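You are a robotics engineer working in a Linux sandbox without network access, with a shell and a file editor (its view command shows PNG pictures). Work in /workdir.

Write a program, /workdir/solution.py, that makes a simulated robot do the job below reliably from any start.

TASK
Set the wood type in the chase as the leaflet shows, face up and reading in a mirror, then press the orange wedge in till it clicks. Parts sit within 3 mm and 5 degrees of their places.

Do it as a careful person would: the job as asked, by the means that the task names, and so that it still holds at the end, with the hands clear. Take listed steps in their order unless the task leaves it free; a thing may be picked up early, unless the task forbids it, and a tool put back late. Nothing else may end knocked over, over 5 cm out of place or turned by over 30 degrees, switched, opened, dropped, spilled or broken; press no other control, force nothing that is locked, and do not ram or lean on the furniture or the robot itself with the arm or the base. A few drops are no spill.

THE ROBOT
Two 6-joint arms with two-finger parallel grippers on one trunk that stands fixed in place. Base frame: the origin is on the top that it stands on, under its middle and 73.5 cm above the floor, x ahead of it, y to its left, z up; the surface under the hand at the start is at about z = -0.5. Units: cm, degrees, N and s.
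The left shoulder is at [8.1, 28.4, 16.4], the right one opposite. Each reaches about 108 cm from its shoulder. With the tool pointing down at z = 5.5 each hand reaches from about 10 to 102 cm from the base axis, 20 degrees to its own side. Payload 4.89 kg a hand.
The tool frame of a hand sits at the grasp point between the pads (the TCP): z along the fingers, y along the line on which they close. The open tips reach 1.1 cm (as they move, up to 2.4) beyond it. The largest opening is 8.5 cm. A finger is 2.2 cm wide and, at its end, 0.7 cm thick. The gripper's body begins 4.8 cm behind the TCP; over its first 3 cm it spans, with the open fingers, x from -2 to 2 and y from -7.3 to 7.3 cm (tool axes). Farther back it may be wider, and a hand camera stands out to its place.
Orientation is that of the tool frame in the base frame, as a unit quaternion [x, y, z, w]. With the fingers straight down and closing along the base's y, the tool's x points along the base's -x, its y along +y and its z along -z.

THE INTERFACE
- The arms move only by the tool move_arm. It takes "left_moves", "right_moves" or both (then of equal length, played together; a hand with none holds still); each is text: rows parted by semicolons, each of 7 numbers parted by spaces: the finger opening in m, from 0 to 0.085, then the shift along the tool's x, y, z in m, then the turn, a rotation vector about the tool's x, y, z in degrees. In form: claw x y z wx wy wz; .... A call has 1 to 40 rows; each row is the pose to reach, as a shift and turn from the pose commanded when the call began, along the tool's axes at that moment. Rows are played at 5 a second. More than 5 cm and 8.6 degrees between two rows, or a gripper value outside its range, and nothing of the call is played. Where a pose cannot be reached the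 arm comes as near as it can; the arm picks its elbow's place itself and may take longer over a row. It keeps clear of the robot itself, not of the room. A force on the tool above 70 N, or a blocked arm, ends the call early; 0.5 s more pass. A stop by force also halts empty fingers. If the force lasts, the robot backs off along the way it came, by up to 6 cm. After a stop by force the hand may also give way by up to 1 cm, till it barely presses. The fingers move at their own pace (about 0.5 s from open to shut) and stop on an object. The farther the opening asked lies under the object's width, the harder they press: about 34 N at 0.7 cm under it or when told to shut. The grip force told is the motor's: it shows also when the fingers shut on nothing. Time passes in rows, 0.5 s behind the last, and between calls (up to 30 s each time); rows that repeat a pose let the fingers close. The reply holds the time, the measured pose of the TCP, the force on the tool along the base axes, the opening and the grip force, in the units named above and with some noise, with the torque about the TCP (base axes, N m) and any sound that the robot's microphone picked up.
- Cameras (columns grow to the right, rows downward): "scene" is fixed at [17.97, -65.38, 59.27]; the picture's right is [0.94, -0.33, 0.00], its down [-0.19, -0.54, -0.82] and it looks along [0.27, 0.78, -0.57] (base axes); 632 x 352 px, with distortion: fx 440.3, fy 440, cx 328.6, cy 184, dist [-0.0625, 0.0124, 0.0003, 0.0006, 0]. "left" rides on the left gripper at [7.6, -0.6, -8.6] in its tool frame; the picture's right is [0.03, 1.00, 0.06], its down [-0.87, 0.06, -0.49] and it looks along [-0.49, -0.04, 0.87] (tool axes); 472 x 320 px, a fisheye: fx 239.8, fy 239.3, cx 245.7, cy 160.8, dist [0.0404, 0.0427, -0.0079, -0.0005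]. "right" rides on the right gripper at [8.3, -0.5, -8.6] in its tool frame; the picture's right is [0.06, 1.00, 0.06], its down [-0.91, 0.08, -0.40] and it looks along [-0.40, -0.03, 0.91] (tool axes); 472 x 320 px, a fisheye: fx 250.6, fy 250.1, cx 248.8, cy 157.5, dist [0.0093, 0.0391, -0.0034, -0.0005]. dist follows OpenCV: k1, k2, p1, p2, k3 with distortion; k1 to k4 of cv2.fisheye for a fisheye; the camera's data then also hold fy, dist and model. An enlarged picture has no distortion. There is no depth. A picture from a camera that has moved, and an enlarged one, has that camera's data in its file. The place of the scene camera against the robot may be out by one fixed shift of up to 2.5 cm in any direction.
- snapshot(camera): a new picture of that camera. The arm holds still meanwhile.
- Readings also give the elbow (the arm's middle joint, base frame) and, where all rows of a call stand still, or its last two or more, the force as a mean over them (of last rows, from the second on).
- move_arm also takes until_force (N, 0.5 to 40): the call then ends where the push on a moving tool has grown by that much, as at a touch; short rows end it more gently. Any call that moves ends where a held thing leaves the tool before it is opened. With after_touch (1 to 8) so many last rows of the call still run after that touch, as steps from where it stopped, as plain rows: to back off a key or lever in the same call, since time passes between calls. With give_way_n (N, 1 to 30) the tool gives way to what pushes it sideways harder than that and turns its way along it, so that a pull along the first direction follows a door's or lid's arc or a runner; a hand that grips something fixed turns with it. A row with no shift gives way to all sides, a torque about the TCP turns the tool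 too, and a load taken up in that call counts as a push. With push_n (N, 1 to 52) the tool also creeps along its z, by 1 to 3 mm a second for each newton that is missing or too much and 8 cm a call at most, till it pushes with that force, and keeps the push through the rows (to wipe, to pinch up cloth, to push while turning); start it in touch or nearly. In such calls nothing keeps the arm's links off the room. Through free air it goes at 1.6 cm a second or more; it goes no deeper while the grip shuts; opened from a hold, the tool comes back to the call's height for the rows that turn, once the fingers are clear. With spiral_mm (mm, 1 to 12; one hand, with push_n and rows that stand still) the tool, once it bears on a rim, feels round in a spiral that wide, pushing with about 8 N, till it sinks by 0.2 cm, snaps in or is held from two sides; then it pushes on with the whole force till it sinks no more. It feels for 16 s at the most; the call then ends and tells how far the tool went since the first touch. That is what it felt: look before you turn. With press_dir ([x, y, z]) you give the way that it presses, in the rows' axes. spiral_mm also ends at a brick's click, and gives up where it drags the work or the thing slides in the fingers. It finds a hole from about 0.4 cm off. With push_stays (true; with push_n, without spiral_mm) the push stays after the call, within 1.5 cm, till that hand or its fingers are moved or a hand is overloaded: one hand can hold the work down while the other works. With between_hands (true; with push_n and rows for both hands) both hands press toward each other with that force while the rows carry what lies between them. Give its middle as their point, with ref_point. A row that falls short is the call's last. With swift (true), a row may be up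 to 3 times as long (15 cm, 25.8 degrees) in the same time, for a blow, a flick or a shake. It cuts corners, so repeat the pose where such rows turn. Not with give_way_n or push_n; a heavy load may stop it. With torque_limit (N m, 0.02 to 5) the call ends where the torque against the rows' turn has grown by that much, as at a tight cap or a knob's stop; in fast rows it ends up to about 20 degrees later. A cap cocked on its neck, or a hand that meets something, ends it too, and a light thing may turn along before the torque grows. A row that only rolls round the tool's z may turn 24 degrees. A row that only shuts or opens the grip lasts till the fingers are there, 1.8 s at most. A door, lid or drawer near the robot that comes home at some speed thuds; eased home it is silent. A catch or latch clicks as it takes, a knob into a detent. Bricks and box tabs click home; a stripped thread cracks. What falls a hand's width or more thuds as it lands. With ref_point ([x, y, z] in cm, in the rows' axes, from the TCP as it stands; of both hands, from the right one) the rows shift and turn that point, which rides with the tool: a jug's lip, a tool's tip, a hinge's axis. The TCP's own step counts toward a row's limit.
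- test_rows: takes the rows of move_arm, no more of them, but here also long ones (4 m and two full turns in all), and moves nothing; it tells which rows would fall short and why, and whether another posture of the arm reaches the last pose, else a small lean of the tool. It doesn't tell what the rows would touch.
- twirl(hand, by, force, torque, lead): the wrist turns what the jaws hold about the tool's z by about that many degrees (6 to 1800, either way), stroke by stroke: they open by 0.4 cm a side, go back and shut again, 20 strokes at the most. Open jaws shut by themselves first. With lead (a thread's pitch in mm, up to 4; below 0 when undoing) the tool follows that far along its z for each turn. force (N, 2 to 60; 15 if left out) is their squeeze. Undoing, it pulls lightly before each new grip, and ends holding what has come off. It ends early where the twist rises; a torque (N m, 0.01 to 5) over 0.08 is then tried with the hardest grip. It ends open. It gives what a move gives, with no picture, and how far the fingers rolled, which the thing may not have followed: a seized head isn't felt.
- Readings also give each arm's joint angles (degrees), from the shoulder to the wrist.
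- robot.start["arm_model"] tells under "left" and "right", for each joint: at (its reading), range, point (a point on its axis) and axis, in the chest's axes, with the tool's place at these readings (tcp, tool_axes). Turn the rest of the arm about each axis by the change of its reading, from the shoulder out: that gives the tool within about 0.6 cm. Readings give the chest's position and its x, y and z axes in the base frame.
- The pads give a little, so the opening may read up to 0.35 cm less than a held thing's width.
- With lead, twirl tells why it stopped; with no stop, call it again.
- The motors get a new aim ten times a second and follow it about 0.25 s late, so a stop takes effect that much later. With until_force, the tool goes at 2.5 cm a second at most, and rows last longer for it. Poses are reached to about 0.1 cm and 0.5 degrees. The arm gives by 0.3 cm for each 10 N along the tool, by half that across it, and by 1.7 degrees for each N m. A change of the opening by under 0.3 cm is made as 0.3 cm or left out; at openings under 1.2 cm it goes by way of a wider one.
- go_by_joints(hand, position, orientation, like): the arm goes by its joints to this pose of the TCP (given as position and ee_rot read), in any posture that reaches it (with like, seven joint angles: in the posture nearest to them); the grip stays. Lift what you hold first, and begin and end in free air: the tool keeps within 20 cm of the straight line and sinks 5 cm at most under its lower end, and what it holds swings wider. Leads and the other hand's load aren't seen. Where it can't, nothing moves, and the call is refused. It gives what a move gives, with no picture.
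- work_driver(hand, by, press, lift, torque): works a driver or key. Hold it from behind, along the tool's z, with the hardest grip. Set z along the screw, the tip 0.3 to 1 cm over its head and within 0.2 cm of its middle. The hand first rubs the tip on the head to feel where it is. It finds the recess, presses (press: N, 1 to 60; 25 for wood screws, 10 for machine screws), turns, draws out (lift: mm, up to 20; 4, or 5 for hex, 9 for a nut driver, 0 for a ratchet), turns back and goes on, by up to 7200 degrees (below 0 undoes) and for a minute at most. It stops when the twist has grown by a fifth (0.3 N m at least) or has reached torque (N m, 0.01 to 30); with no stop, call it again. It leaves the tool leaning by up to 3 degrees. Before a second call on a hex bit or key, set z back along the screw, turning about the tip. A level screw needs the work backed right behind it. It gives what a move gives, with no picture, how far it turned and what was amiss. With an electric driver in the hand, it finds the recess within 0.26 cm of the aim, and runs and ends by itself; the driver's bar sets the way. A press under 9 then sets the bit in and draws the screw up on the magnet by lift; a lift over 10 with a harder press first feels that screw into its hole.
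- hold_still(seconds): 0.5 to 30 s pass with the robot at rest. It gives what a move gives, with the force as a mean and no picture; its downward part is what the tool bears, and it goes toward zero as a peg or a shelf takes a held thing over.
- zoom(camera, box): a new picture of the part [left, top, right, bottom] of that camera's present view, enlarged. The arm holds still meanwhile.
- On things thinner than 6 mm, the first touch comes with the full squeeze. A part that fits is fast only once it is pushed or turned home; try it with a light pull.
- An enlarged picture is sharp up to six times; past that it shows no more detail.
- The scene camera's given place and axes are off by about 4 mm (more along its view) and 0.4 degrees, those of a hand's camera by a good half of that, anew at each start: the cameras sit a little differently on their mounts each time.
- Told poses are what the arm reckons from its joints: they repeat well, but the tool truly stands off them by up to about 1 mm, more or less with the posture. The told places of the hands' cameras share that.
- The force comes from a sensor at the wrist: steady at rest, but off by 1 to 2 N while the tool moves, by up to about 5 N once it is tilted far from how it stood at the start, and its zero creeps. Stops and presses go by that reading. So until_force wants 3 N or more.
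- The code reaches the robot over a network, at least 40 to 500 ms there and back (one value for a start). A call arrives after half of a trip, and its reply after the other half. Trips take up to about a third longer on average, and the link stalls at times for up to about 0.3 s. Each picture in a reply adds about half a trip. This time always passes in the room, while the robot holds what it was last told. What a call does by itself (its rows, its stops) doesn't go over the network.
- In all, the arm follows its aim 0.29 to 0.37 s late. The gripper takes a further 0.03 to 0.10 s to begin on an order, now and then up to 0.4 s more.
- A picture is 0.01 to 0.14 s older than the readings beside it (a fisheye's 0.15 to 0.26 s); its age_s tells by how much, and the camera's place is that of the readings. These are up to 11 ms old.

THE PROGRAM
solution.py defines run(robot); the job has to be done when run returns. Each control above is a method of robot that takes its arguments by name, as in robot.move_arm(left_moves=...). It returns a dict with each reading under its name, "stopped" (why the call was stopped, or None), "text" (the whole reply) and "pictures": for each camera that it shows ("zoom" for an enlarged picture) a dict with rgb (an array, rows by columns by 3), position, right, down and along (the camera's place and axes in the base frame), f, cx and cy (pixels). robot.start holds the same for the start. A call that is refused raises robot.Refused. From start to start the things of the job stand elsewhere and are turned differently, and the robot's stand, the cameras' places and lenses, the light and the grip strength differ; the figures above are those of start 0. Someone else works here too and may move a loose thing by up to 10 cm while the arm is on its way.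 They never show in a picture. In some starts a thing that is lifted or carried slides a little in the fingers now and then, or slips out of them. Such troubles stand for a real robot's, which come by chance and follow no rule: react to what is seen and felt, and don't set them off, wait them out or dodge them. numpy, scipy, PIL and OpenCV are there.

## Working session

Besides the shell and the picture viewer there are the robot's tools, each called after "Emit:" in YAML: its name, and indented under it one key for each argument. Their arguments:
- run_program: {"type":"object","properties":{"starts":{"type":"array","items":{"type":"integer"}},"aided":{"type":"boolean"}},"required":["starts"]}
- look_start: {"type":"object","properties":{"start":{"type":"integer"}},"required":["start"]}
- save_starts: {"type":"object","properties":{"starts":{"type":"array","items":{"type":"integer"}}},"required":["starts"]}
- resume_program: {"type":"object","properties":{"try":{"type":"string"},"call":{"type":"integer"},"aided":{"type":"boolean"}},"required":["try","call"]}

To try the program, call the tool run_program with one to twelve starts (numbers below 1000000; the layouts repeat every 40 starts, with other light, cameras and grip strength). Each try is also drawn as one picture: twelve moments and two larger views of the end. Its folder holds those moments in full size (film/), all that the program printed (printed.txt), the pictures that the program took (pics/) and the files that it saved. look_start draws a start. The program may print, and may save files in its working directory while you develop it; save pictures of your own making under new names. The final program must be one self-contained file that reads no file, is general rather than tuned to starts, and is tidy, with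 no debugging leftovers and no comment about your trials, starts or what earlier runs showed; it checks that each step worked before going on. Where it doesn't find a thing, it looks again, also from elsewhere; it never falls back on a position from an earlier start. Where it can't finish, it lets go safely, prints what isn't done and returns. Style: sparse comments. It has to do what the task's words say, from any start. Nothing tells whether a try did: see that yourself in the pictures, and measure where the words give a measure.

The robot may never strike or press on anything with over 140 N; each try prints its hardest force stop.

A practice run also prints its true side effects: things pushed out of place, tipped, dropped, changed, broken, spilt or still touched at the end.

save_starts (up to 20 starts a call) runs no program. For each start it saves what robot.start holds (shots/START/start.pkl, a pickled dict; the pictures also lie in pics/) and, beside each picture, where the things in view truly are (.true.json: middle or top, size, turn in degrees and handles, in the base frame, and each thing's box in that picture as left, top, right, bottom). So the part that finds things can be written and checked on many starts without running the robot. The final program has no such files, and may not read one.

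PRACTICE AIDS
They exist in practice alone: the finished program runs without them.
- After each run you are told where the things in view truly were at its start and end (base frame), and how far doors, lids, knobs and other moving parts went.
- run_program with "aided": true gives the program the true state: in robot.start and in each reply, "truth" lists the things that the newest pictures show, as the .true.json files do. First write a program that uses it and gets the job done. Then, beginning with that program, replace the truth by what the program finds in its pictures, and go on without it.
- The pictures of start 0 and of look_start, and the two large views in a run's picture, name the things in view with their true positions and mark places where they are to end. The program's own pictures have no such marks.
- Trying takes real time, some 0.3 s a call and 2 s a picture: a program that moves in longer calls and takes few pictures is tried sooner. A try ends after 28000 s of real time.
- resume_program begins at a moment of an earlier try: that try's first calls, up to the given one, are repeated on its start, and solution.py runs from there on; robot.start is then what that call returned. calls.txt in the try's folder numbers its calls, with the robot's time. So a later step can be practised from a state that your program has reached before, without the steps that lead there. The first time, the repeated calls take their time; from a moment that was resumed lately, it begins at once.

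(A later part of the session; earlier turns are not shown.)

```bash
cd /workdir && ls && ls runs | tail -15 && cat build.sh final.sh && wc -l src/*.py
```

```text
__pycache__
base.py
build.sh
cal.py
cals
dev.py
dl.sh
ed.py
exam
final.sh
gath.py
keep
lg.py
maps.py
mont.py
off.py
off4.py
old_geom.py
pics
runs
shots
solution.py
src
src_v1
src_v2
src_v3
src_v4
src_v5
st.py
st2.py
start0
stock
t1.py
t10.py
t11.py
t12.py
t13.py
t14.py
t15.py
t16.py
t2.py
t20.py
t21.py
t22.py
t23.py
t24.py
t25.py
t26.py
t27.py
t28.py
t29.py
t3.py
t30.py
t31.py
t32.py
t33.py
t34.py
t35.py
t4.py
t40.py
t41.py
t42.py
t43.py
t44.py
t45.py
t46.py
t47.py
t48.py
t49.py
t5.py
t50.py
t51.py
t51o.py
t52.py
t6.py
t60.py
t61.py
t62.py
t63.py
t64.py
t65.py
t66.py
t67.py
t68.py
t7.py
t8.py
t9.py
t9f.py
tr.py
tri.py
v
vh.py
x1.py
x2.py
x3.py
x4.py
030_start129
030_start130
030_start132
032_start127
032_start131
032_start133
032_start134
032_start135
032_start136
032_start137
032_start138
032_start139
032_start140
032_start141
032_start142
#!/bin/bash
cd /workdir; cat src/[a-e]_*.py ${@:-src/[f-z]_*.py} > solution.py; python3 -m py_compile solution.py && wc -l solution.py
#!/bin/bash
cd /workdir; python3 - <<'P'
import glob,re
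s=''.join(open(f).read() for f in sorted(glob.glob('src/[a-z]_*.py')))
s=''.join(l for l in s.splitlines(True) if '#DEV' not in l)
s=re.sub(r'\n{4,}','\n\n\n',s)
open('solution.py','w').write(s)
P
python3 -m py_compile solution.py && wc -l solution.py && awk 'length>125{print FILENAME":"FNR": "length}' solution.py; grep -n "log(\|dump(\|open(\|DEV" solution.py
  121 src/a_geom.py
  153 src/b_parts.py
  420 src/c_see.py
   87 src/d_room.py
  189 src/e_arm.py
  238 src/f_plan.py
  583 src/g_job.py
 1791 total
```

```bash
cd /workdir && cat lg.py && ls runs/032_start142 2>/dev/null && grep -n "wedge" runs/032_start142/log.txt | cut -c1-400 | head -20
```

```text
import sys,glob,re
def nums(l): return [float(x) for x in re.findall(r'-?\d+\.?\d*',l)]
for d in sorted(glob.glob(f'/workdir/runs/{sys.argv[1]}*'),key=lambda d:int(d.split('start')[1])):
    L=open(d+'/log.txt').read().splitlines(); out=[]; press=[]; cur=''
    for l in L:
        w=l.split()
        if len(w)>2 and w[1] in('left','right') and ' tilt ' in l:
            cur=w[0]
            if w[2]!='seat' and cur!='wedge' or 'dare 0.0' not in l: out.append(f"{cur}:{w[1][0]}{'S' if w[2]=='seat' else 'R'}{float(w[w.index('tilt')+1]):.0f}"+'!'*('dare 0.0' not in l))
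        elif l.startswith('calibrated'): out.append(f'{w[1]} {w[2]} {w[3]}')
        elif l.startswith(('LOST','TROUBLE','NOROUTE','SHORT','DROPPED')): out.append(l[:75].replace('it was not where it had been','moved'))
        elif l.startswith('search'): out.append('search '+w[1])
        elif l.startswith(' circle') and w[-2]!=w[-1]: out.append(f'circle {w[-1]}/{w[-2]}')
        elif l.startswith(' examine'): out.append(f'ex {w[1]} {w[5]}'+(' up'+l.split('up')[1] if w[1]!='wedge' and 'up' in l else ''))
        elif l.startswith(' hold') and ('SLID' in l or nums(l)[0]<0.75): n=nums(l); out.append(f"hold {cur} {n[0]}/{n[7]}"+(f' SLID {n[8:14]}' if 'SLID' in l else ''))
        elif 'RIM' in l or l.startswith(' spiral'): out.append(cur+l[:7]+str(nums(l)[-6:-3]))
        elif l.startswith(' put') and abs(nums(l)[2])>0.3: out.append(cur+l[:50])
        elif l.startswith('  flipped') and nums(l)[0]>conf-0.05 and cur=='wedge' and not seated: out.append(f'flip {conf}/{nums(l)[0]}')
        elif l.startswith('  !') and 'snap' not in l: out.append(cur+'!'+re.sub(r'.*arm can: row \d+ .row \d+: (the arm would)?','',l[3:])[:90])
        elif l.startswith('  vetoed'): out.append('v')
        elif l.startswith('line check') and '[]' not in l: out.append(l)
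        elif l.startswith(' press'): press.append(nums(l)[5])
        elif l.startswith('FINAL'): out.append(l[:l.index(']')+1]+f' {min(nums(l))}..{max(nums(l))}')
        if l.startswith(' confirm'): conf=nums(l)[0]
        seated = l.startswith(' slide') or (l.startswith(' ') and globals().get('seated',False))
    print(d.split('/')[-1],'|'.join(out),'press',press and max(press))
01_stock.pkl
02_examine.pkl
03_examine.pkl
04_examine.pkl
05_search.pkl
06_examine.pkl
07_examine.pkl
08_examine.pkl
09_search.pkl
10_examine.pkl
11_examine.pkl
12_examine.pkl
13_route.pkl
14_search.pkl
15_examine.pkl
16_examine.pkl
17_examine.pkl
18_search.pkl
19_examine.pkl
20_examine.pkl
21_examine.pkl
22_search.pkl
23_examine.pkl
24_examine.pkl
25_search.pkl
26_examine.pkl
27_examine.pkl
28_hold.pkl
29_search.pkl
30_examine.pkl
31_hold.pkl
32_confirm.pkl
calls.txt
film
film.png
log.txt
pics
printed.txt
solution.py
8:wedge lumps [[31.55, 20.34, 1.02], [29.55, 17.84, 1.02], [29.55, 17.84, 1.52]]
10: examine wedge [31.55, 20.34, 1.02] 0.33 0.78 [30.94, 21.2, 2.11] 0.46 up [0.89, -0.03, -0.45]
12: examine wedge [29.55, 17.84, 1.02] 0.17 0.63 [32.53, 15.46, 3.49] 0.73 up [0.16, 0.97, 0.19]
14: examine wedge [29.55, 17.84, 1.52] 0.19 0.67 [32.05, 15.29, 3.01] 0.72 up [0.72, -0.02, -0.69]
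15:search wedge None
18: examine wedge [15.08, 34.07, 0.77] 0.37 0.77 [14.54, 33.24, 1.5] 0.27 up [-0.09, 0.98, 0.2]
20: examine wedge [9.08, 33.27, 0.77] 0.16 0.56 [7.02, 32.42, 3.64] 0.26 up [-0.31, -0.01, 0.95]
22: examine wedge [9.48, 34.87, 3.57] 0.19 0.77 [11.99, 36.94, 4.17] 0.23 up [-0.75, 0.56, 0.35]
25: examine wedge [2.29, -6.99, 4.77] 0.16 0.67 [0.26, -6.79, 5.4] 0.35 up [-0.07, -0.98, -0.18]
27: examine wedge [25.89, -29.79, 4.77] 0.38 0.78 [28.17, -31.88, 1.18] 0.46 up [0.25, 0.02, -0.97]
29: examine wedge [25.89, -29.79, 0.77] 0.29 0.69 [27.8, -31.84, 1.05] 0.49 up [-0.03, -0.0, -1.0]
33: examine wedge [28.2, 15.71, 4.77] 0.22 0.66 [30.29, 13.18, 2.16] 0.93 up [0.09, 0.13, -0.99]
35: examine wedge [26.2, 32.11, 4.37] 0.33 0.8 [27.13, 34.58, 2.43] 0.36 up [-0.44, -0.9, 0.04]
37: examine wedge [27.8, 15.71, 2.77] 0.19 0.66 [28.79, 17.92, 2.11] 0.59 up [0.22, -0.0, -0.98]
40: examine wedge [23.58, 4.96, 4.77] 0.26 0.68 [25.91, 7.38, 2.98] 0.78 up [0.04, -0.92, -0.38]
42: examine wedge [26.38, 12.16, 4.77] 0.33 0.75 [25.75, 9.56, 2.6] 0.8 up [0.58, -0.82, 0.04]
44: examine wedge [27.18, -6.24, 4.77] 0.29 0.77 [29.18, -3.36, 2.85] 0.3 up [0.01, 0.0, 1.0]
47: examine wedge [35.41, 27.27, 4.77] 0.35
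49: examine wedge [37.81, 45.27, 0.77] 0.92 1.32 [37.98, 44.78, 0.72] 1.06 up [1.0, -0.01, -0.01]
151:wedge left [42.0, 26.0, 0.96] at [37.98, 44.78, 0.72] tilt 38.38 dare 0.0 t 1390.9
```

```bash
cd /workdir && cat src/g_job.py
```

```text
# ---------------------------------------------------------------- the job

SURVEY_HEIGHT = 37.0
WHOLE_VIEWS = [(0, 90, 17), (0, -90, 17)]
END_VIEWS = [(9, 180, 7), (9, 0, 7), (-9, 180, 7), (-9, 0, 7)]
MOST_PUSH = 60.0
IN_SLOT = [0.15, 0.08, 0.05, 0.5, 0.5, 1.5]


def log(*items):  #DEV
    print(*[np.round(i, 2).tolist() if isinstance(i, (np.ndarray, float, np.floating)) else 'F' + i.split()[3] if isinstance(i, str) and 'as much as was asked' in i else i for i in items], file=open('log.txt', 'a'), flush=True)  #DEV


def dump(job, tag, views=(), **more):  #DEV
    import pickle  #DEV
    job.dumps = getattr(job, 'dumps', 0) + 1  #DEV
    pack = lambda v: {**{k: x for k, x in v.__dict__.items() if k != 'hues'}, 'rgb': cv2.imencode('.png', np.round(v.rgb).astype(np.uint8))[1]}  #DEV
    state = dict(more, views=[pack(v) for v in views], chase=job.chase and job.chase.__dict__, daring=job.daring, setter=job.setter and job.setter.side, parts={n: p.__dict__ for n, p in job.parts.items()},  #DEV
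                 room=job.room and {k: v for k, v in job.room.__dict__.items() if k not in ('field', 'cells')}, arms=[{**{k: v for k, v in a.__dict__.items() if k not in ('robot', 'reply')}, 'lens': pack(a.lens)} for a in job.arms])  #DEV
    pickle.dump(state, open(f'{job.dumps:02d}_{tag}.pkl', 'wb'))  #DEV


class Job(Planner):
    def __init__(self, robot):
        super().__init__(robot)
        self.reader = None
        self.wide_views, self.tiles, self.cleared = [], [], []
        self.last_places = {}

    # ------------------------------------------------------------ moving

    def travel(self, arm, goal, opening, park=None, part=None, grip=None, floor=-np.inf):
        """Brings a hand to a pose, after sending the other arm to the given park."""
        other, narrow = self.other(arm), min(opening, arm.opening)
        if park is not None and norm(origin(other.aim) - origin(park)) > 1.0:
            if self.clearance(other, park[None], other.opening, arm.aim) < 0 or self.route(other, park, other.opening) is None:
                self.travel(arm, self.parks(arm)[0], narrow, None, part, grip)
            self.travel(other, park, other.opening)
        rows = self.route(arm, goal, narrow, part, grip, floor)
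        if rows is None:
            dump(self, 'route', side=arm.side, goal=goal, opening=narrow, part=part and part.name, grip=grip and grip.__dict__, floor=floor); log('NOROUTE', arm.side, origin(arm.aim), origin(goal))  #DEV
            raise Blocked(f'no clear way for the {arm.side} arm')
        if arm.play(rows, narrow, rest=2 * (narrow == opening)) or norm(origin(arm.pose) - origin(goal)) > 0.7:
            log('SHORT', arm.side, origin(arm.pose), origin(goal))  #DEV
            arm.aim = arm.pose
            raise Blocked(f'the {arm.side} arm did not get through')
        if narrow < opening:
            arm.grip(opening)

    def back_off(self):
        """Raises whichever hand is down among the parts."""
        for arm in self.arms:
            rise = self.chase.table + 9.0 - arm.aim[2, 3]
            if rise > 0:
                arm.line(shift(z=rise) @ arm.aim, 1.5)

    def park_for(self, arm, poses):
        """The other arm's first park that leaves room for the most of these poses, and which those are."""
        options = [(park, self.clearance(arm, poses, 8.5, park) > 0.5) for park in self.parks(self.other(arm))]
        return max(options, key=lambda option: option[1].sum())

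    # ------------------------------------------------------------ finding things

    def find_chase(self, arm, wide):
        score, pose = spot_chase(wide)
        if score < 0.45:
            return
        view = arm.zoom_at(origin(pose), 14.5)
        if view.shows(carry(pose, rectangle(SLOT_LENGTH / 2, SLOT_WIDTH / 2, 0.0))).all():
            chase, support = fit_chase(find_ends(pose, view), [view], (0.8, 0.5, 0.3, 0.15), [1, 0.5, 0.15, 3, 0.05])
            log('chase', arm.side, score, support, origin(chase.pose), chase.scale)  #DEV
            if support > 0.9 and 0.8 < chase.scale < 1.2:
                self.adopt_chase(chase, [view])

    def adopt_chase(self, chase, views):
        """Takes over a fitted chase, turned so that its line starts at the arrow."""
        evidence = sum(arrow_evidence(chase, view) for view in views) + 10 * chase.pose[0, 1]
        self.chase = Chase(chase.pose @ turn('z', 180 * (evidence < 0)), chase.scale)
        self.reader = Reader(self.chase)
        log('arrow', evidence)  #DEV

    def read(self, view):
        """Notes the loose parts in a picture and returns them."""
        seen = {}
        for part in sorted(self.reader.letters(view), key=lambda part: -part.score):
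            near = [other for other in self.parts.values() if norm(origin(other.pose) - origin(part.pose)) < 1.8]
            in_chase = box_distance(origin(part.pose), *self.chase.boxes()[0]) < 0.5
            if in_chase or part.name in seen or any(o.name != part.name and o.rank() > part.rank() for o in near):
                continue
            seen[part.name] = part
            old = self.parts.get(part.name)
            if old is None or (not old.seated and part.score > (old.score if old in near else min(old.score, 0.8))):
                self.parts = {name: other for name, other in self.parts.items() if other not in near}
                self.parts[part.name] = part
                self.cleared.append(part.box())
        return seen

    def map_room(self):
        self.room = Room(self.wide_views, self.chase, self.cleared, [arm.base for arm in self.arms])

    def stations(self):
        """Places to look from: the arm, x, y and the hand's tilt."""
        yield from ((0, 38, 30, 0), (0, 38, 30, 25))
        if self.chase is not None and self.chase.pose[1, 3] > 30:
            yield from ((0, 42, self.chase.pose[1, 3] + 12, tilt) for tilt in (10, 30))
        yield from ((1, 36, -20, 0), (1, 38, -2, 25))
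        for station in ((1, 42, -12, 12), (0, 42, 15, 12), (0, 44, 38, 12), (0, 32, 20, 0)):
            if self.chase is None:
                yield station

    def survey(self):
        """Looks over the table from high up, above everything that stands on it. Yields enlarged pictures."""
        for arm in self.arms if self.room is None else []:
            arm.line(shift(z=max(0.0, SURVEY_HEIGHT - arm.aim[2, 3])) @ arm.aim, opening=8.5)
        for index, x, y, tilt in self.stations():
            arm = self.arms[index]
            goal = shift(x, y, SURVEY_HEIGHT) @ turn('y', tilt) @ DOWN
            with contextlib.suppress(Trouble):
                self.travel(arm, goal, 8.5, self.other(arm).park(PARKS[1 - index]), floor=SURVEY_HEIGHT)
            wide = arm.snapshot()
            self.wide_views.append(wide)
            side = 0.62 * wide.size[1]
            yield from (arm.zoom([left, 0, left + side, side]) for left in np.linspace(0, wide.size[0] - side, 3))
            if self.chase is None:
                self.find_chase(arm, wide)

    def take_stock(self):
        self.parts, self.cleared = {}, []
        for view in self.tiles:
            self.read(view)
        self.map_room()
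        log('seen', {n: (round(p.score, 2), *np.round(p.pose[:2, 3], 1).tolist()) for n, p in self.parts.items()})  #DEV

    def viewpoints(self, arm, point, distance, radius, count):
        """A park for the other arm, and clear poses from which the camera sees a point slantwise from all round."""
        lean, toward, spin = lattice([0, 22, 44], np.arange(0, 360, 45), np.arange(0, 360, 30)).reshape(-1, 3)[84:].T
        sight = turn('y', np.degrees(np.arctan(radius / distance)) - 51)[:3, 2]
        poses = (frame(point) @ turn('z', toward) @ turn('y', lean) @ turn('z', spin - toward) @ DOWN
                 @ frame(-origin(arm.bracket) - distance * sight))
        park, clear = self.park_for(arm, poses)
        rays = origin(poses @ arm.bracket) - point
        balls = np.pad(point + np.linspace(0.1, 1, 12)[:, None] * rays[:, None], [(0, 0), (0, 0), (0, 1)], constant_values=1.5)
        for others in (*arm.links(poses)[0][:2], self.other(arm).body(park[None]), POLE):
            clear &= gaps(balls, others) > 0
        clear &= (self.room.gap(balls[:, 3:]) > -1.5) & (self.room.gap(arm.hand(poses, 8.5)) > 1.8)
        clear &= poses[:, 2, 3] > self.chase.table + 5.5
        cost = 0.5 * lean + np.abs(np.degrees(np.arccos(unit(rays)[:, 2])) - 36)
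        apart, chosen = np.where(clear, 330.0 / count, 0.0), []
        while len(chosen) < count and apart.max() > 35:
            chosen.append(np.argmax(np.where(apart > 35, apart - cost, -np.inf)))
            apart = np.minimum(apart, np.abs(wrap(bearing(rays) - bearing(rays[chosen[-1]]))))
        return arm, park, sorted(poses[chosen], key=lambda pose: arm.posture(pose)[5])

    def circle(self, point, distance, radius, count):
        """Pictures of a place from several sides, taken by the setting hand unless the other does better."""
        arm, park, poses = max((self.viewpoints(arm, point, distance, radius, count)
                                for arm in (self.setter, self.other(self.setter))), key=lambda plan: min(3, len(plan[2])))
        views = []
        for pose in poses:
            with contextlib.suppress(Trouble):
                self.travel(arm, pose, 8.5, park)
                views.append(arm.zoom_at(point, radius))
        log(' circle', arm.side, point, distance, len(poses), len(views))  #DEV
        return views

    def hull(self, name, views, point, reach, cell, height=6.0):
        def is_free(points):
            outside = np.array([box_distance(points, *box) > 0.1 for box in self.obstacles(None)])
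            free = (outside[:3].all(0) | self.chase.in_slot(points)) & outside[3:].all(0)
            for foot in (POLE[0, :3], self.arms[0].base, self.arms[1].base):
                free &= norm((points - foot)[:, :2]) > 6.5
            return free & (points[:, 0] > -1) & (self.room.distance(points + (8.0 * UP if name == 'wedge' else 0.0)) > 0.0)

        low = np.array([point[0] - reach, point[1] - reach, self.chase.table + cell / 2])
        return Hull(views, self.chase, low, low + [2 * reach, 2 * reach, height], cell, is_free)

    def lumps(self, name, views, *extent):
        """Where the pictures show something that may be the part, the likeliest first."""
        def promise(spot):
            crowded = any(norm(origin(part.pose) - spot) < 3.0 for part in self.parts.values())
            remote = max(0.0, norm(spot - origin(self.chase.pose)) - 30)
            return min(0.8, redness(views, spot)) - 0.35 * crowded - 0.03 * remote

        def unexplained(spot):
            beyond = [spot[None] + 6.0 * unit(spot - view.eye) for view in views]
            return not all(hidden(view.eye, point, self.obstacles(None)[3:]) for view, point in zip(views, beyond))

        return sorted(self.hull(name, views, *extent).lumps(), key=promise if name == 'wedge' else unexplained, reverse=True)

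    def examine(self, name, spot):
        """Looks closely at a lump from all sides, notes it if it is the part or a spare, and tells if it is the part."""
        views, screens = self.circle(spot, 21.0, 5.0, 4), self.obstacles(None)
        if len(views) < 2:
            return False
        hull, best, found = self.hull(name, views, spot, 4.0, 0.2), 0.0, None
        for guess in [name] + [spare for spare in SPARES if spare not in self.parts and name != 'wedge']:
            part = Part(guess, self.chase.scale)
            match, part.pose, part.score = find_pose(views, part, hull, self.reader, screens)
            log(' examine', guess, spot, part.score, *([match, origin(part.pose), redness(views, origin(part.pose), screens).item(), 'up', part.pose[2, :3]] if part.score and redness(views, origin(part.pose), screens) else []))  #DEV
            if guess == name: dump(self, 'examine', views, name=name, spot=spot, pose=part.pose)  #DEV
            if part.score > 0.55 and match > best:
                best, found = match + 0.15 * (guess == name), part
            if found is None or best > 1.7:
                break
        if found and (name == 'heart' or (name == 'wedge') == (redness(views, origin(found.pose), screens) > REDDER_THAN_WOOD)):
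            self.parts[found.name] = found
            self.cleared.append(found.box())
        return name in self.parts

    def search(self, name):
        """Looks for a part where it was last seen, then from high up, then all round the chase."""
        log('search', name, self.last_places.get(name))  #DEV
        places = [carry(self.chase.pose, [x, y, 0.0]) for y in (-14, 14) for x in (-28, 28, -10, 10)]
        places += [carry(self.chase.pose, [x, y, 0.0]) for x, y in ((38, 0), (-38, 0), (0, 0), (15, -28), (-15, -28))]
        if name in self.last_places:
            last = np.array([*self.last_places[name][:2], self.chase.table + 1.0])
            places = [last, None] + sorted(places, key=lambda place: norm(place - last))
        checked = []
        for place in places:
            views = list(self.survey()) if place is None else self.circle(place, 32.0, 13.0, 3)
            dump(self, 'search', views, name=name, spot=place)  #DEV
            for view in views:
                self.read(view)
            if name in self.parts and self.parts[name].score < 0.78:
                self.examine(name, origin(self.parts.pop(name).pose))
            if name not in self.parts and place is not None:
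                spots = [spot for spot in self.lumps(name, views, place, 13.0, 0.4)
                         if sum(norm(spot - old) < 2.0 for old in checked) < 2][:3]
                checked += spots
                any(self.examine(name, spot) for spot in spots)
            if name in self.parts:
                return self.map_room()
        raise Trouble(f'the {name} block was not found')

    def find_wedge(self):
        self.parts = {name: part for name, part in self.parts.items()
                      if name in LINE or redness(self.tiles, origin(part.pose)) < REDDER_THAN_WOOD}
        spots = self.lumps('wedge', self.tiles, origin(self.chase.pose), 42.0, 0.5, 2.0)
        log('wedge lumps', np.array(spots[:3]))  #DEV
        if not any(self.examine('wedge', spot) for spot in spots[:3]):
            self.search('wedge')
        self.map_room()

    def chase_views(self, arm, spots):
        """Close pictures of the chase from those of the spots (along it, hand's turn, height) that are in reach."""
        poses = np.array([self.chase.pose @ shift(x, 0, z) @ turn('z', spin) @ DOWN for x, spin, z in spots])
        park, clear = self.park_for(arm, poses)
        for k in sorted(np.flatnonzero(clear), key=lambda k: arm.posture(poses[k])[5]):
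            with contextlib.suppress(Trouble):
                self.travel(arm, poses[k], 8.5, park)
                yield arm.zoom_at(carry(self.chase.pose, [spots[k][0], 0, 0]), 5.0 if spots[k][2] < 10 else 13.0)

    def poise(self, arm, spot):
        """Brings the shut fingers over a level spot, and returns the pose in which they touch it."""
< truncated lines 257-283 >
...self.feel_floor(arm, chase) + SLOT_DEPTH * chase.scale
        for chosen in (views + others, views):
            chase, support = fit_chase(chase, chosen, (1.1, 0.6, 0.3, 0.15, 0.1), [0.3, 0.3, 0.003, 1, 0.02], mounts)
        if support < 0.75:
            self.chase = chase
            return False
        for holder in self.arms + self.tiles + self.wide_views:
            holder.mount(mounts.get(holder.side, np.eye(4)))
        self.adopt_chase(chase, views)
        log('calibrated', arm.side, len(views), support, origin(chase.pose), bearing(chase.pose[:3, 0]), '%.4f' % chase.scale, 'table', chase.table, step_of(arm.correction), len(others), step_of(self.other(arm).correction))  #DEV
        self.take_stock()
        dump(self, 'stock', self.tiles + self.wide_views)  #DEV
        return True

    def confirm(self, view, part, guesses, priors):
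        """Fits a part anew in a close picture, and tells whether that shows it there beyond doubt."""
        pose, support = fit_part([view], part, guesses, priors, self.obstacles(part)[3:], 3)
        colour = sample(likeness(view, self.chase, origin(pose)), view.project(carry(pose, CUBE * part.half / 2)))
        letter = self.reader.match(view, part, pose) if part.name in GLYPHS and pose[2, 2] > 0.9 else None
        log(' confirm', part.name, support, letter, colour.mean().item(), step_of(inv(guesses[len(guesses) // 2]) @ pose))  #DEV
        if part.name == 'wedge': log('  flipped', fit_part([view], part, (pose @ turn('x', 180))[None], priors, self.obstacles(part)[3:])[1])  #DEV
        there = colour.mean() > 0.2 and (support > 0.7 if letter is None else letter > 0.6 and support > 0.55)
        if not there: dump(self, 'confirm', [view], part=part.name, guesses=guesses, priors=priors)  #DEV
        if there:
            part.pose = pose
        return there

    def inspect(self, arm, part):
        """Measures a part from just above it, and tells whether it lies about as was thought."""
        expected = part.pose
        view = arm.zoom_at(origin(expected), 5.0)
        x, y, spin = lattice(around(0.9, 0.1), around(0.9, 0.1), around(6, 3)).reshape(-1, 3).T
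        upright = np.abs(expected[2, :3])
        guesses = frame(origin(expected)) @ shift(x, y) @ turn('z', spin) @ frame(rotation=expected[:3, :3])
        there = self.confirm(view, part, guesses, [*(0.2 - 0.17 * upright), *(0.3 + 4 * upright)])
        del self.parts[part.name]
        self.read(view)
        if there:
            self.parts[part.name] = part
        elif part.name not in self.parts or alike(expected, self.parts[part.name].pose, 0.5, 6):
            raise Lost('it was not where it had been')
        return there

    def shows_seated(self, view, part):
        seat = self.chase.seat(part)
        return self.confirm(view, part, seat @ shift(around(0.8, 0.05)), IN_SLOT) and alike(seat, part.pose, 0.4, 4.0)

    def unseated(self, names):
        """Those of the parts that no picture of the chase shows in their seats."""
        spots = WHOLE_VIEWS
        for _ in range(2):
            for view in self.chase_views(self.setter, spots):
                names = [name for name in names if not self.shows_seated(view, self.parts[name])]
                if not names:
                    return []
            seats = [inv(self.chase.pose) @ self.chase.seat(self.parts[name]) for name in names]
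            spots = [(seat[0, 3], spin, 7) for seat in seats for spin in (0, 90, 180, -90)]
        return names

    # ------------------------------------------------------------ handling

    def holds(self, arm, grip):
        return -0.5 < arm.reading('width') - grip.width < 0.25

    def check_hold(self, arm, grip):
        if not self.holds(arm, grip):
            raise Lost('it left the fingers')

    def pick(self, arm, part, grip):
        tool = part.pose @ grip.tool
        arm.line(tool @ shift(z=-2.6), until_force=8.0, rest=0)
        arm.line(tool, 0.5, until_force=6.0, rest=1)
        arrived = alike(tool, arm.pose, 0.5, 3.0)
        if arrived:
            arm.grip(grip.width - 1.0)
        log(' pick', step_of(inv(tool) @ arm.pose)[:3], 'w', arm.reading('width'), grip.width, arm.reading('gripper_force'), arm.reading('ft_force'))  #DEV
        if not (arrived and self.holds(arm, grip)):
            arm.grip(max(grip.open, float(arm.reading('width')) + 0.6))
            arm.line(tool @ shift(z=-APPROACH))
            raise Trouble('it was not gripped')
        grip.tool = grip.tool @ frame(origin(inv(tool) @ arm.pose) * [1, 0, 1])

    def measure_hold(self, arm, part, grip):
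        """Finds in a picture how the part sits in the fingers now."""
        self.check_hold(arm, grip)
        pose = arm.pose @ inv(grip.tool)
        view = arm.zoom_at(origin(pose), 3.8)
        across = np.abs(np.round(grip.tool[:3, 1]))
        sideways = unit(np.cross(arm.pose[:3, 1], origin(pose) - view.eye))
        slips = lattice(around(1.2, 0.08), around(30, 3)).reshape(-1, 2)
        guesses = frame(slips[:, :1] * sideways) @ pose @ nudge(slips[:, 1:] * np.r_[0, 0, 0, across])
        seen, support = fit_part([view], part, pose[None], [*(0.1 - 0.04 * across), *(0.5 + across)])
        slid, rival = fit_part([view], part, guesses, [*(0.3 - 0.24 * across), *(0.5 + 2.5 * across)], tries=8)
        log(' hold', support, step_of(inv(pose) @ seen), 'rival', rival, step_of(inv(pose) @ slid), 'SLID' * bool(rival > max(0.6, support + 0.18)))  #DEV
        if support < 0.8 or rival > support + 0.06: dump(self, 'hold', [view], part=part.name, pose=pose, seen=seen, slid=slid, side=arm.side, grip=grip.__dict__)  #DEV
        if max(support, rival) > 0.6:
            grip.tool = inv(slid if rival > support + 0.18 else seen) @ arm.pose

    def let_go(self, arm):
        arm.grip(float(arm.reading('width')) + 0.9)
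        arm.line(shift(z=LIFT + 1.0) @ arm.aim, 1.5)

    def unload(self, arm):
        """Lowers whatever is still in the fingers till it rests, and lets go of it."""
        if arm.is_loaded():
            arm.line(shift(z=self.chase.table - arm.aim[2, 3]) @ arm.aim, 0.4, until_force=4.0)
            self.let_go(arm)

    def put_down(self, arm, part, grip, place):
        """Sets the held part down, as near to level as the hand has room for."""
        self.travel(arm, shift(z=LIFT) @ place @ grip.planned, arm.opening, None, part, grip)
        self.measure_hold(arm, part, grip)
        lean = step_of(grip.planned @ inv(grip.tool)) * [0, 0, 0, 1, 1, 1]
        poses = place @ nudge(np.linspace(0, 1, 9)[:, None] * lean)
        tools = shift(z=part.half_height(poses) - part.half_height(place)) @ poses @ grip.tool
        tool = tools[np.argmax(np.minimum(self.clearance(arm, tools, grip.open, self.other(arm).aim, part), 0.2))]
        arm.line(shift(z=1.0) @ tool, 0.5, until_force=6.0, rest=0)
        arm.line(shift(z=-0.6) @ tool, 0.2, until_force=3.0)
        log(' put', step_of(inv(place) @ arm.pose @ inv(grip.tool)), arm.reading('ft_force'))  #DEV
        if arm.pose[2, 3] > tool[2, 3] + 0.3:
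            arm.line(shift(z=-0.6) @ tool, 0.2, until_force=4.0)
        self.check_hold(arm, grip)
        if arm.pose[2, 3] > tool[2, 3] + 0.8:
            self.failed.append((arm.side, tool))
            raise Trouble('there was no room to set it down')
        part.pose = place
        self.cleared.append(part.box())
        self.let_go(arm)

    def insert(self, arm, part, grip):
        """Lowers the held part into the slot, a little short of the line, and slides it up to the line."""
        depth, seat = SLOT_DEPTH * part.scale, self.chase.seat(part)
        hemmed_in = any(other.seated and (inv(seat) @ other.pose)[0, 3] < 0 for other in self.parts.values())
        gap = 0.0 if part.name == 'wedge' else 0.12 if hemmed_in else 0.7

        def tool_at(height):
            return seat @ shift(-gap, 0, height) @ grip.tool

        def offset():
            return origin(inv(seat) @ arm.pose @ inv(grip.tool))

        self.travel(arm, tool_at(LIFT - 0.8), arm.opening, None, part, grip)
        for feeling in (False, True):
            arm.line(tool_at(depth + 1.4), 0.5, until_force=6.0)
            self.measure_hold(arm, part, grip)
            if not alike(inv(grip.planned), inv(grip.tool), 0.6, 8.0):
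                raise Trouble('it slid in the fingers')
            arm.line(tool_at(depth + 0.3), 0.5, until_force=6.0)
            hover = offset()  #DEV
            arm.line(tool_at(0.15), 0.15, until_force=4.0)
            log(' down', hover, offset(), arm.reading('ft_force'), 'RIM' * bool(offset()[2] > depth - 0.4))  #DEV
            self.check_hold(arm, grip)
            if feeling and offset()[2] > depth - 0.4:
                arm.play(arm.aim, push_n=6.0, spiral_mm=3.0)
                log(' spiral', offset(), arm.reading('ft_force'))  #DEV
                arm.aim = arm.pose
                arm.line(shift(z=0.15 - offset()[2]) @ arm.aim, 0.15, until_force=4.0)
            if offset()[2] < depth - 0.4:
                break
        else:
            raise Trouble('it did not go into the chase')
        if gap:
            arm.line(frame(seat[:3, 0] * (0.6 - offset()[0])) @ arm.aim, 0.12, until_force=4.0)
        slide = offset()  #DEV
        arm.line(shift(z=-0.7) @ arm.aim, 0.1, until_force=3.0)
        log(' slide', slide, 'floor', offset())  #DEV
        self.check_hold(arm, grip)
        part.pose = seat
        self.let_go(arm)

    def give_back(self, arm, part, grip):
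        """After a move that failed, puts the part back where it was taken, or else straight down."""
        arm.grip(arm.opening)
        try:
            self.check_hold(arm, grip)
            self.back_off()
            self.put_down(arm, part, grip, part.pose)
        except Trouble as trouble:
            self.unload(arm)
            raise Lost(trouble) from trouble

    def advance(self, part, arm, park, grip, place):
        """One move of a part on its way to its seat."""
        log(part.name, arm.side, 'seat' if place is None else origin(place), 'at', origin(part.pose), 'tilt', np.degrees(np.arccos(min(1, -(part.pose @ grip.tool)[2, 2]))), 'dare', self.daring, 't', arm.reply['time_s'])  #DEV
        self.last_places[part.name] = origin(part.pose)
        tool = part.pose @ grip.tool
        try:
            self.travel(arm, tool @ shift(z=-APPROACH), grip.open, park)
            if not self.inspect(arm, part):
                return
            self.pick(arm, part, grip)
        except Trouble:
            self.failed.append((arm.side, tool))
            raise
        try:
            if arm.line(shift(z=LIFT) @ arm.aim, 1.2, rest=0) and self.holds(arm, grip):
                arm.line(tool @ shift(z=-APPROACH), 1.2, until_force=6.0)
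            self.check_hold(arm, grip)
            if place is None:
                self.insert(arm, part, grip)
            else:
                self.put_down(arm, part, grip, place)
        except Trouble as trouble:
            if isinstance(trouble, Blocked):
                self.failed.append((arm.side, tool))
            self.give_back(arm, part, grip)
            raise
        finally:
            self.last_places[part.name] = origin(arm.pose)
        if place is None:
            part.seated = self.shows_seated(arm.zoom_at(origin(part.pose), 4.6), part) or not self.unseated([part.name])

    def set_part(self, name):
        reason, self.failed = 'it took too many moves', []
        for _ in range(24):
            if name not in self.parts:
                self.search(name)
            part = self.parts[name]
            if part.seated:
                return
            plan = self.plan(part)
            try:
                self.advance(part, *plan)
            except Trouble as trouble:
                log('LOST' if isinstance(trouble, Lost) else 'TROUBLE', name, trouble)  #DEV
                reason = trouble
                self.back_off()
                if isinstance(trouble, Lost):
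                    self.parts.pop(name, None)
        raise Trouble(f'the {name} block could not be set: {reason}')

    def set_line(self):
        astray = LINE
        for _ in range(3):
            for name in astray:
                self.set_part(name)
            astray = self.unseated(LINE)
            log('line check', astray)  #DEV
            if not astray:
                return
            for name in astray:
                self.parts[name].seated = False
        raise Trouble('the line does not stay in place')

    def press_wedge(self):
        """Presses on the wedge with the shut fingers, harder and harder till it clicks."""
        arm, wedge = self.setter, self.parts['wedge']
        for _ in range(3):
            tool = self.poise(arm, self.chase.seat(wedge) @ shift(wedge.half[0] - 1.3, 0, wedge.half[2]))
            arm.grip(0.0)
            arm.line(shift(z=-0.6) @ tool, 0.2, until_force=3.0)
            for _ in range(14):
                arm.line(shift(z=-0.2) @ arm.aim)
                log(' press', origin(inv(tool) @ arm.pose), arm.reading('ft_force'), arm.clicked)  #DEV
                if arm.clicked or arm.reading('ft_force')[2] > MOST_PUSH or arm.pose[2, 3] < tool[2, 3] - 0.6:
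                    break
            arm.line(shift(z=4.0) @ tool, 1.5)
            if arm.clicked:
                return
        raise Trouble('the wedge did not click')

    def work(self):
        self.tiles = list(self.survey())
        if self.chase is None:
            raise Trouble('the chase was not found')
        self.take_stock()
        self.choose_setter()
        if not any(self.calibrate() for _ in range(3)):
            raise Trouble('the chase could not be measured')
        for name in LINE:
            if name not in self.parts:
                self.search(name)
        self.find_wedge()
        self.set_line()
        self.setter.clicked = False
        self.set_part('wedge')
        self.press_wedge()
        astray = self.unseated(LINE + ['wedge'])
        log('FINAL', astray, [np.round(origin(inv(self.chase.seat(p)) @ p.pose)[0], 2).item() for p in map(self.parts.get, LINE + ['wedge'])])  #DEV
        if astray:
            raise Trouble('out of place after locking: ' + ', '.join(astray))

    def withdraw(self):
        if self.setter is not None:
            with contextlib.suppress(Trouble):
                for arm in self.arms:
                    self.unload(arm)
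                self.back_off()
                self.travel(self.setter, self.parks(self.setter)[0], 8.5)


def run(robot):
    job = Job(robot)
    try:
        job.work()
        print('The line is set and the wedge has clicked in.')
    except Exception as trouble:
        import traceback; log(traceback.format_exc())  #DEV
        waiting = [name for name in LINE + ['wedge'] if name not in job.parts or not job.parts[name].seated]
        print(f'Not done: {trouble}. Not set: {", ".join(waiting) or "nothing"}.')
    job.withdraw()
```

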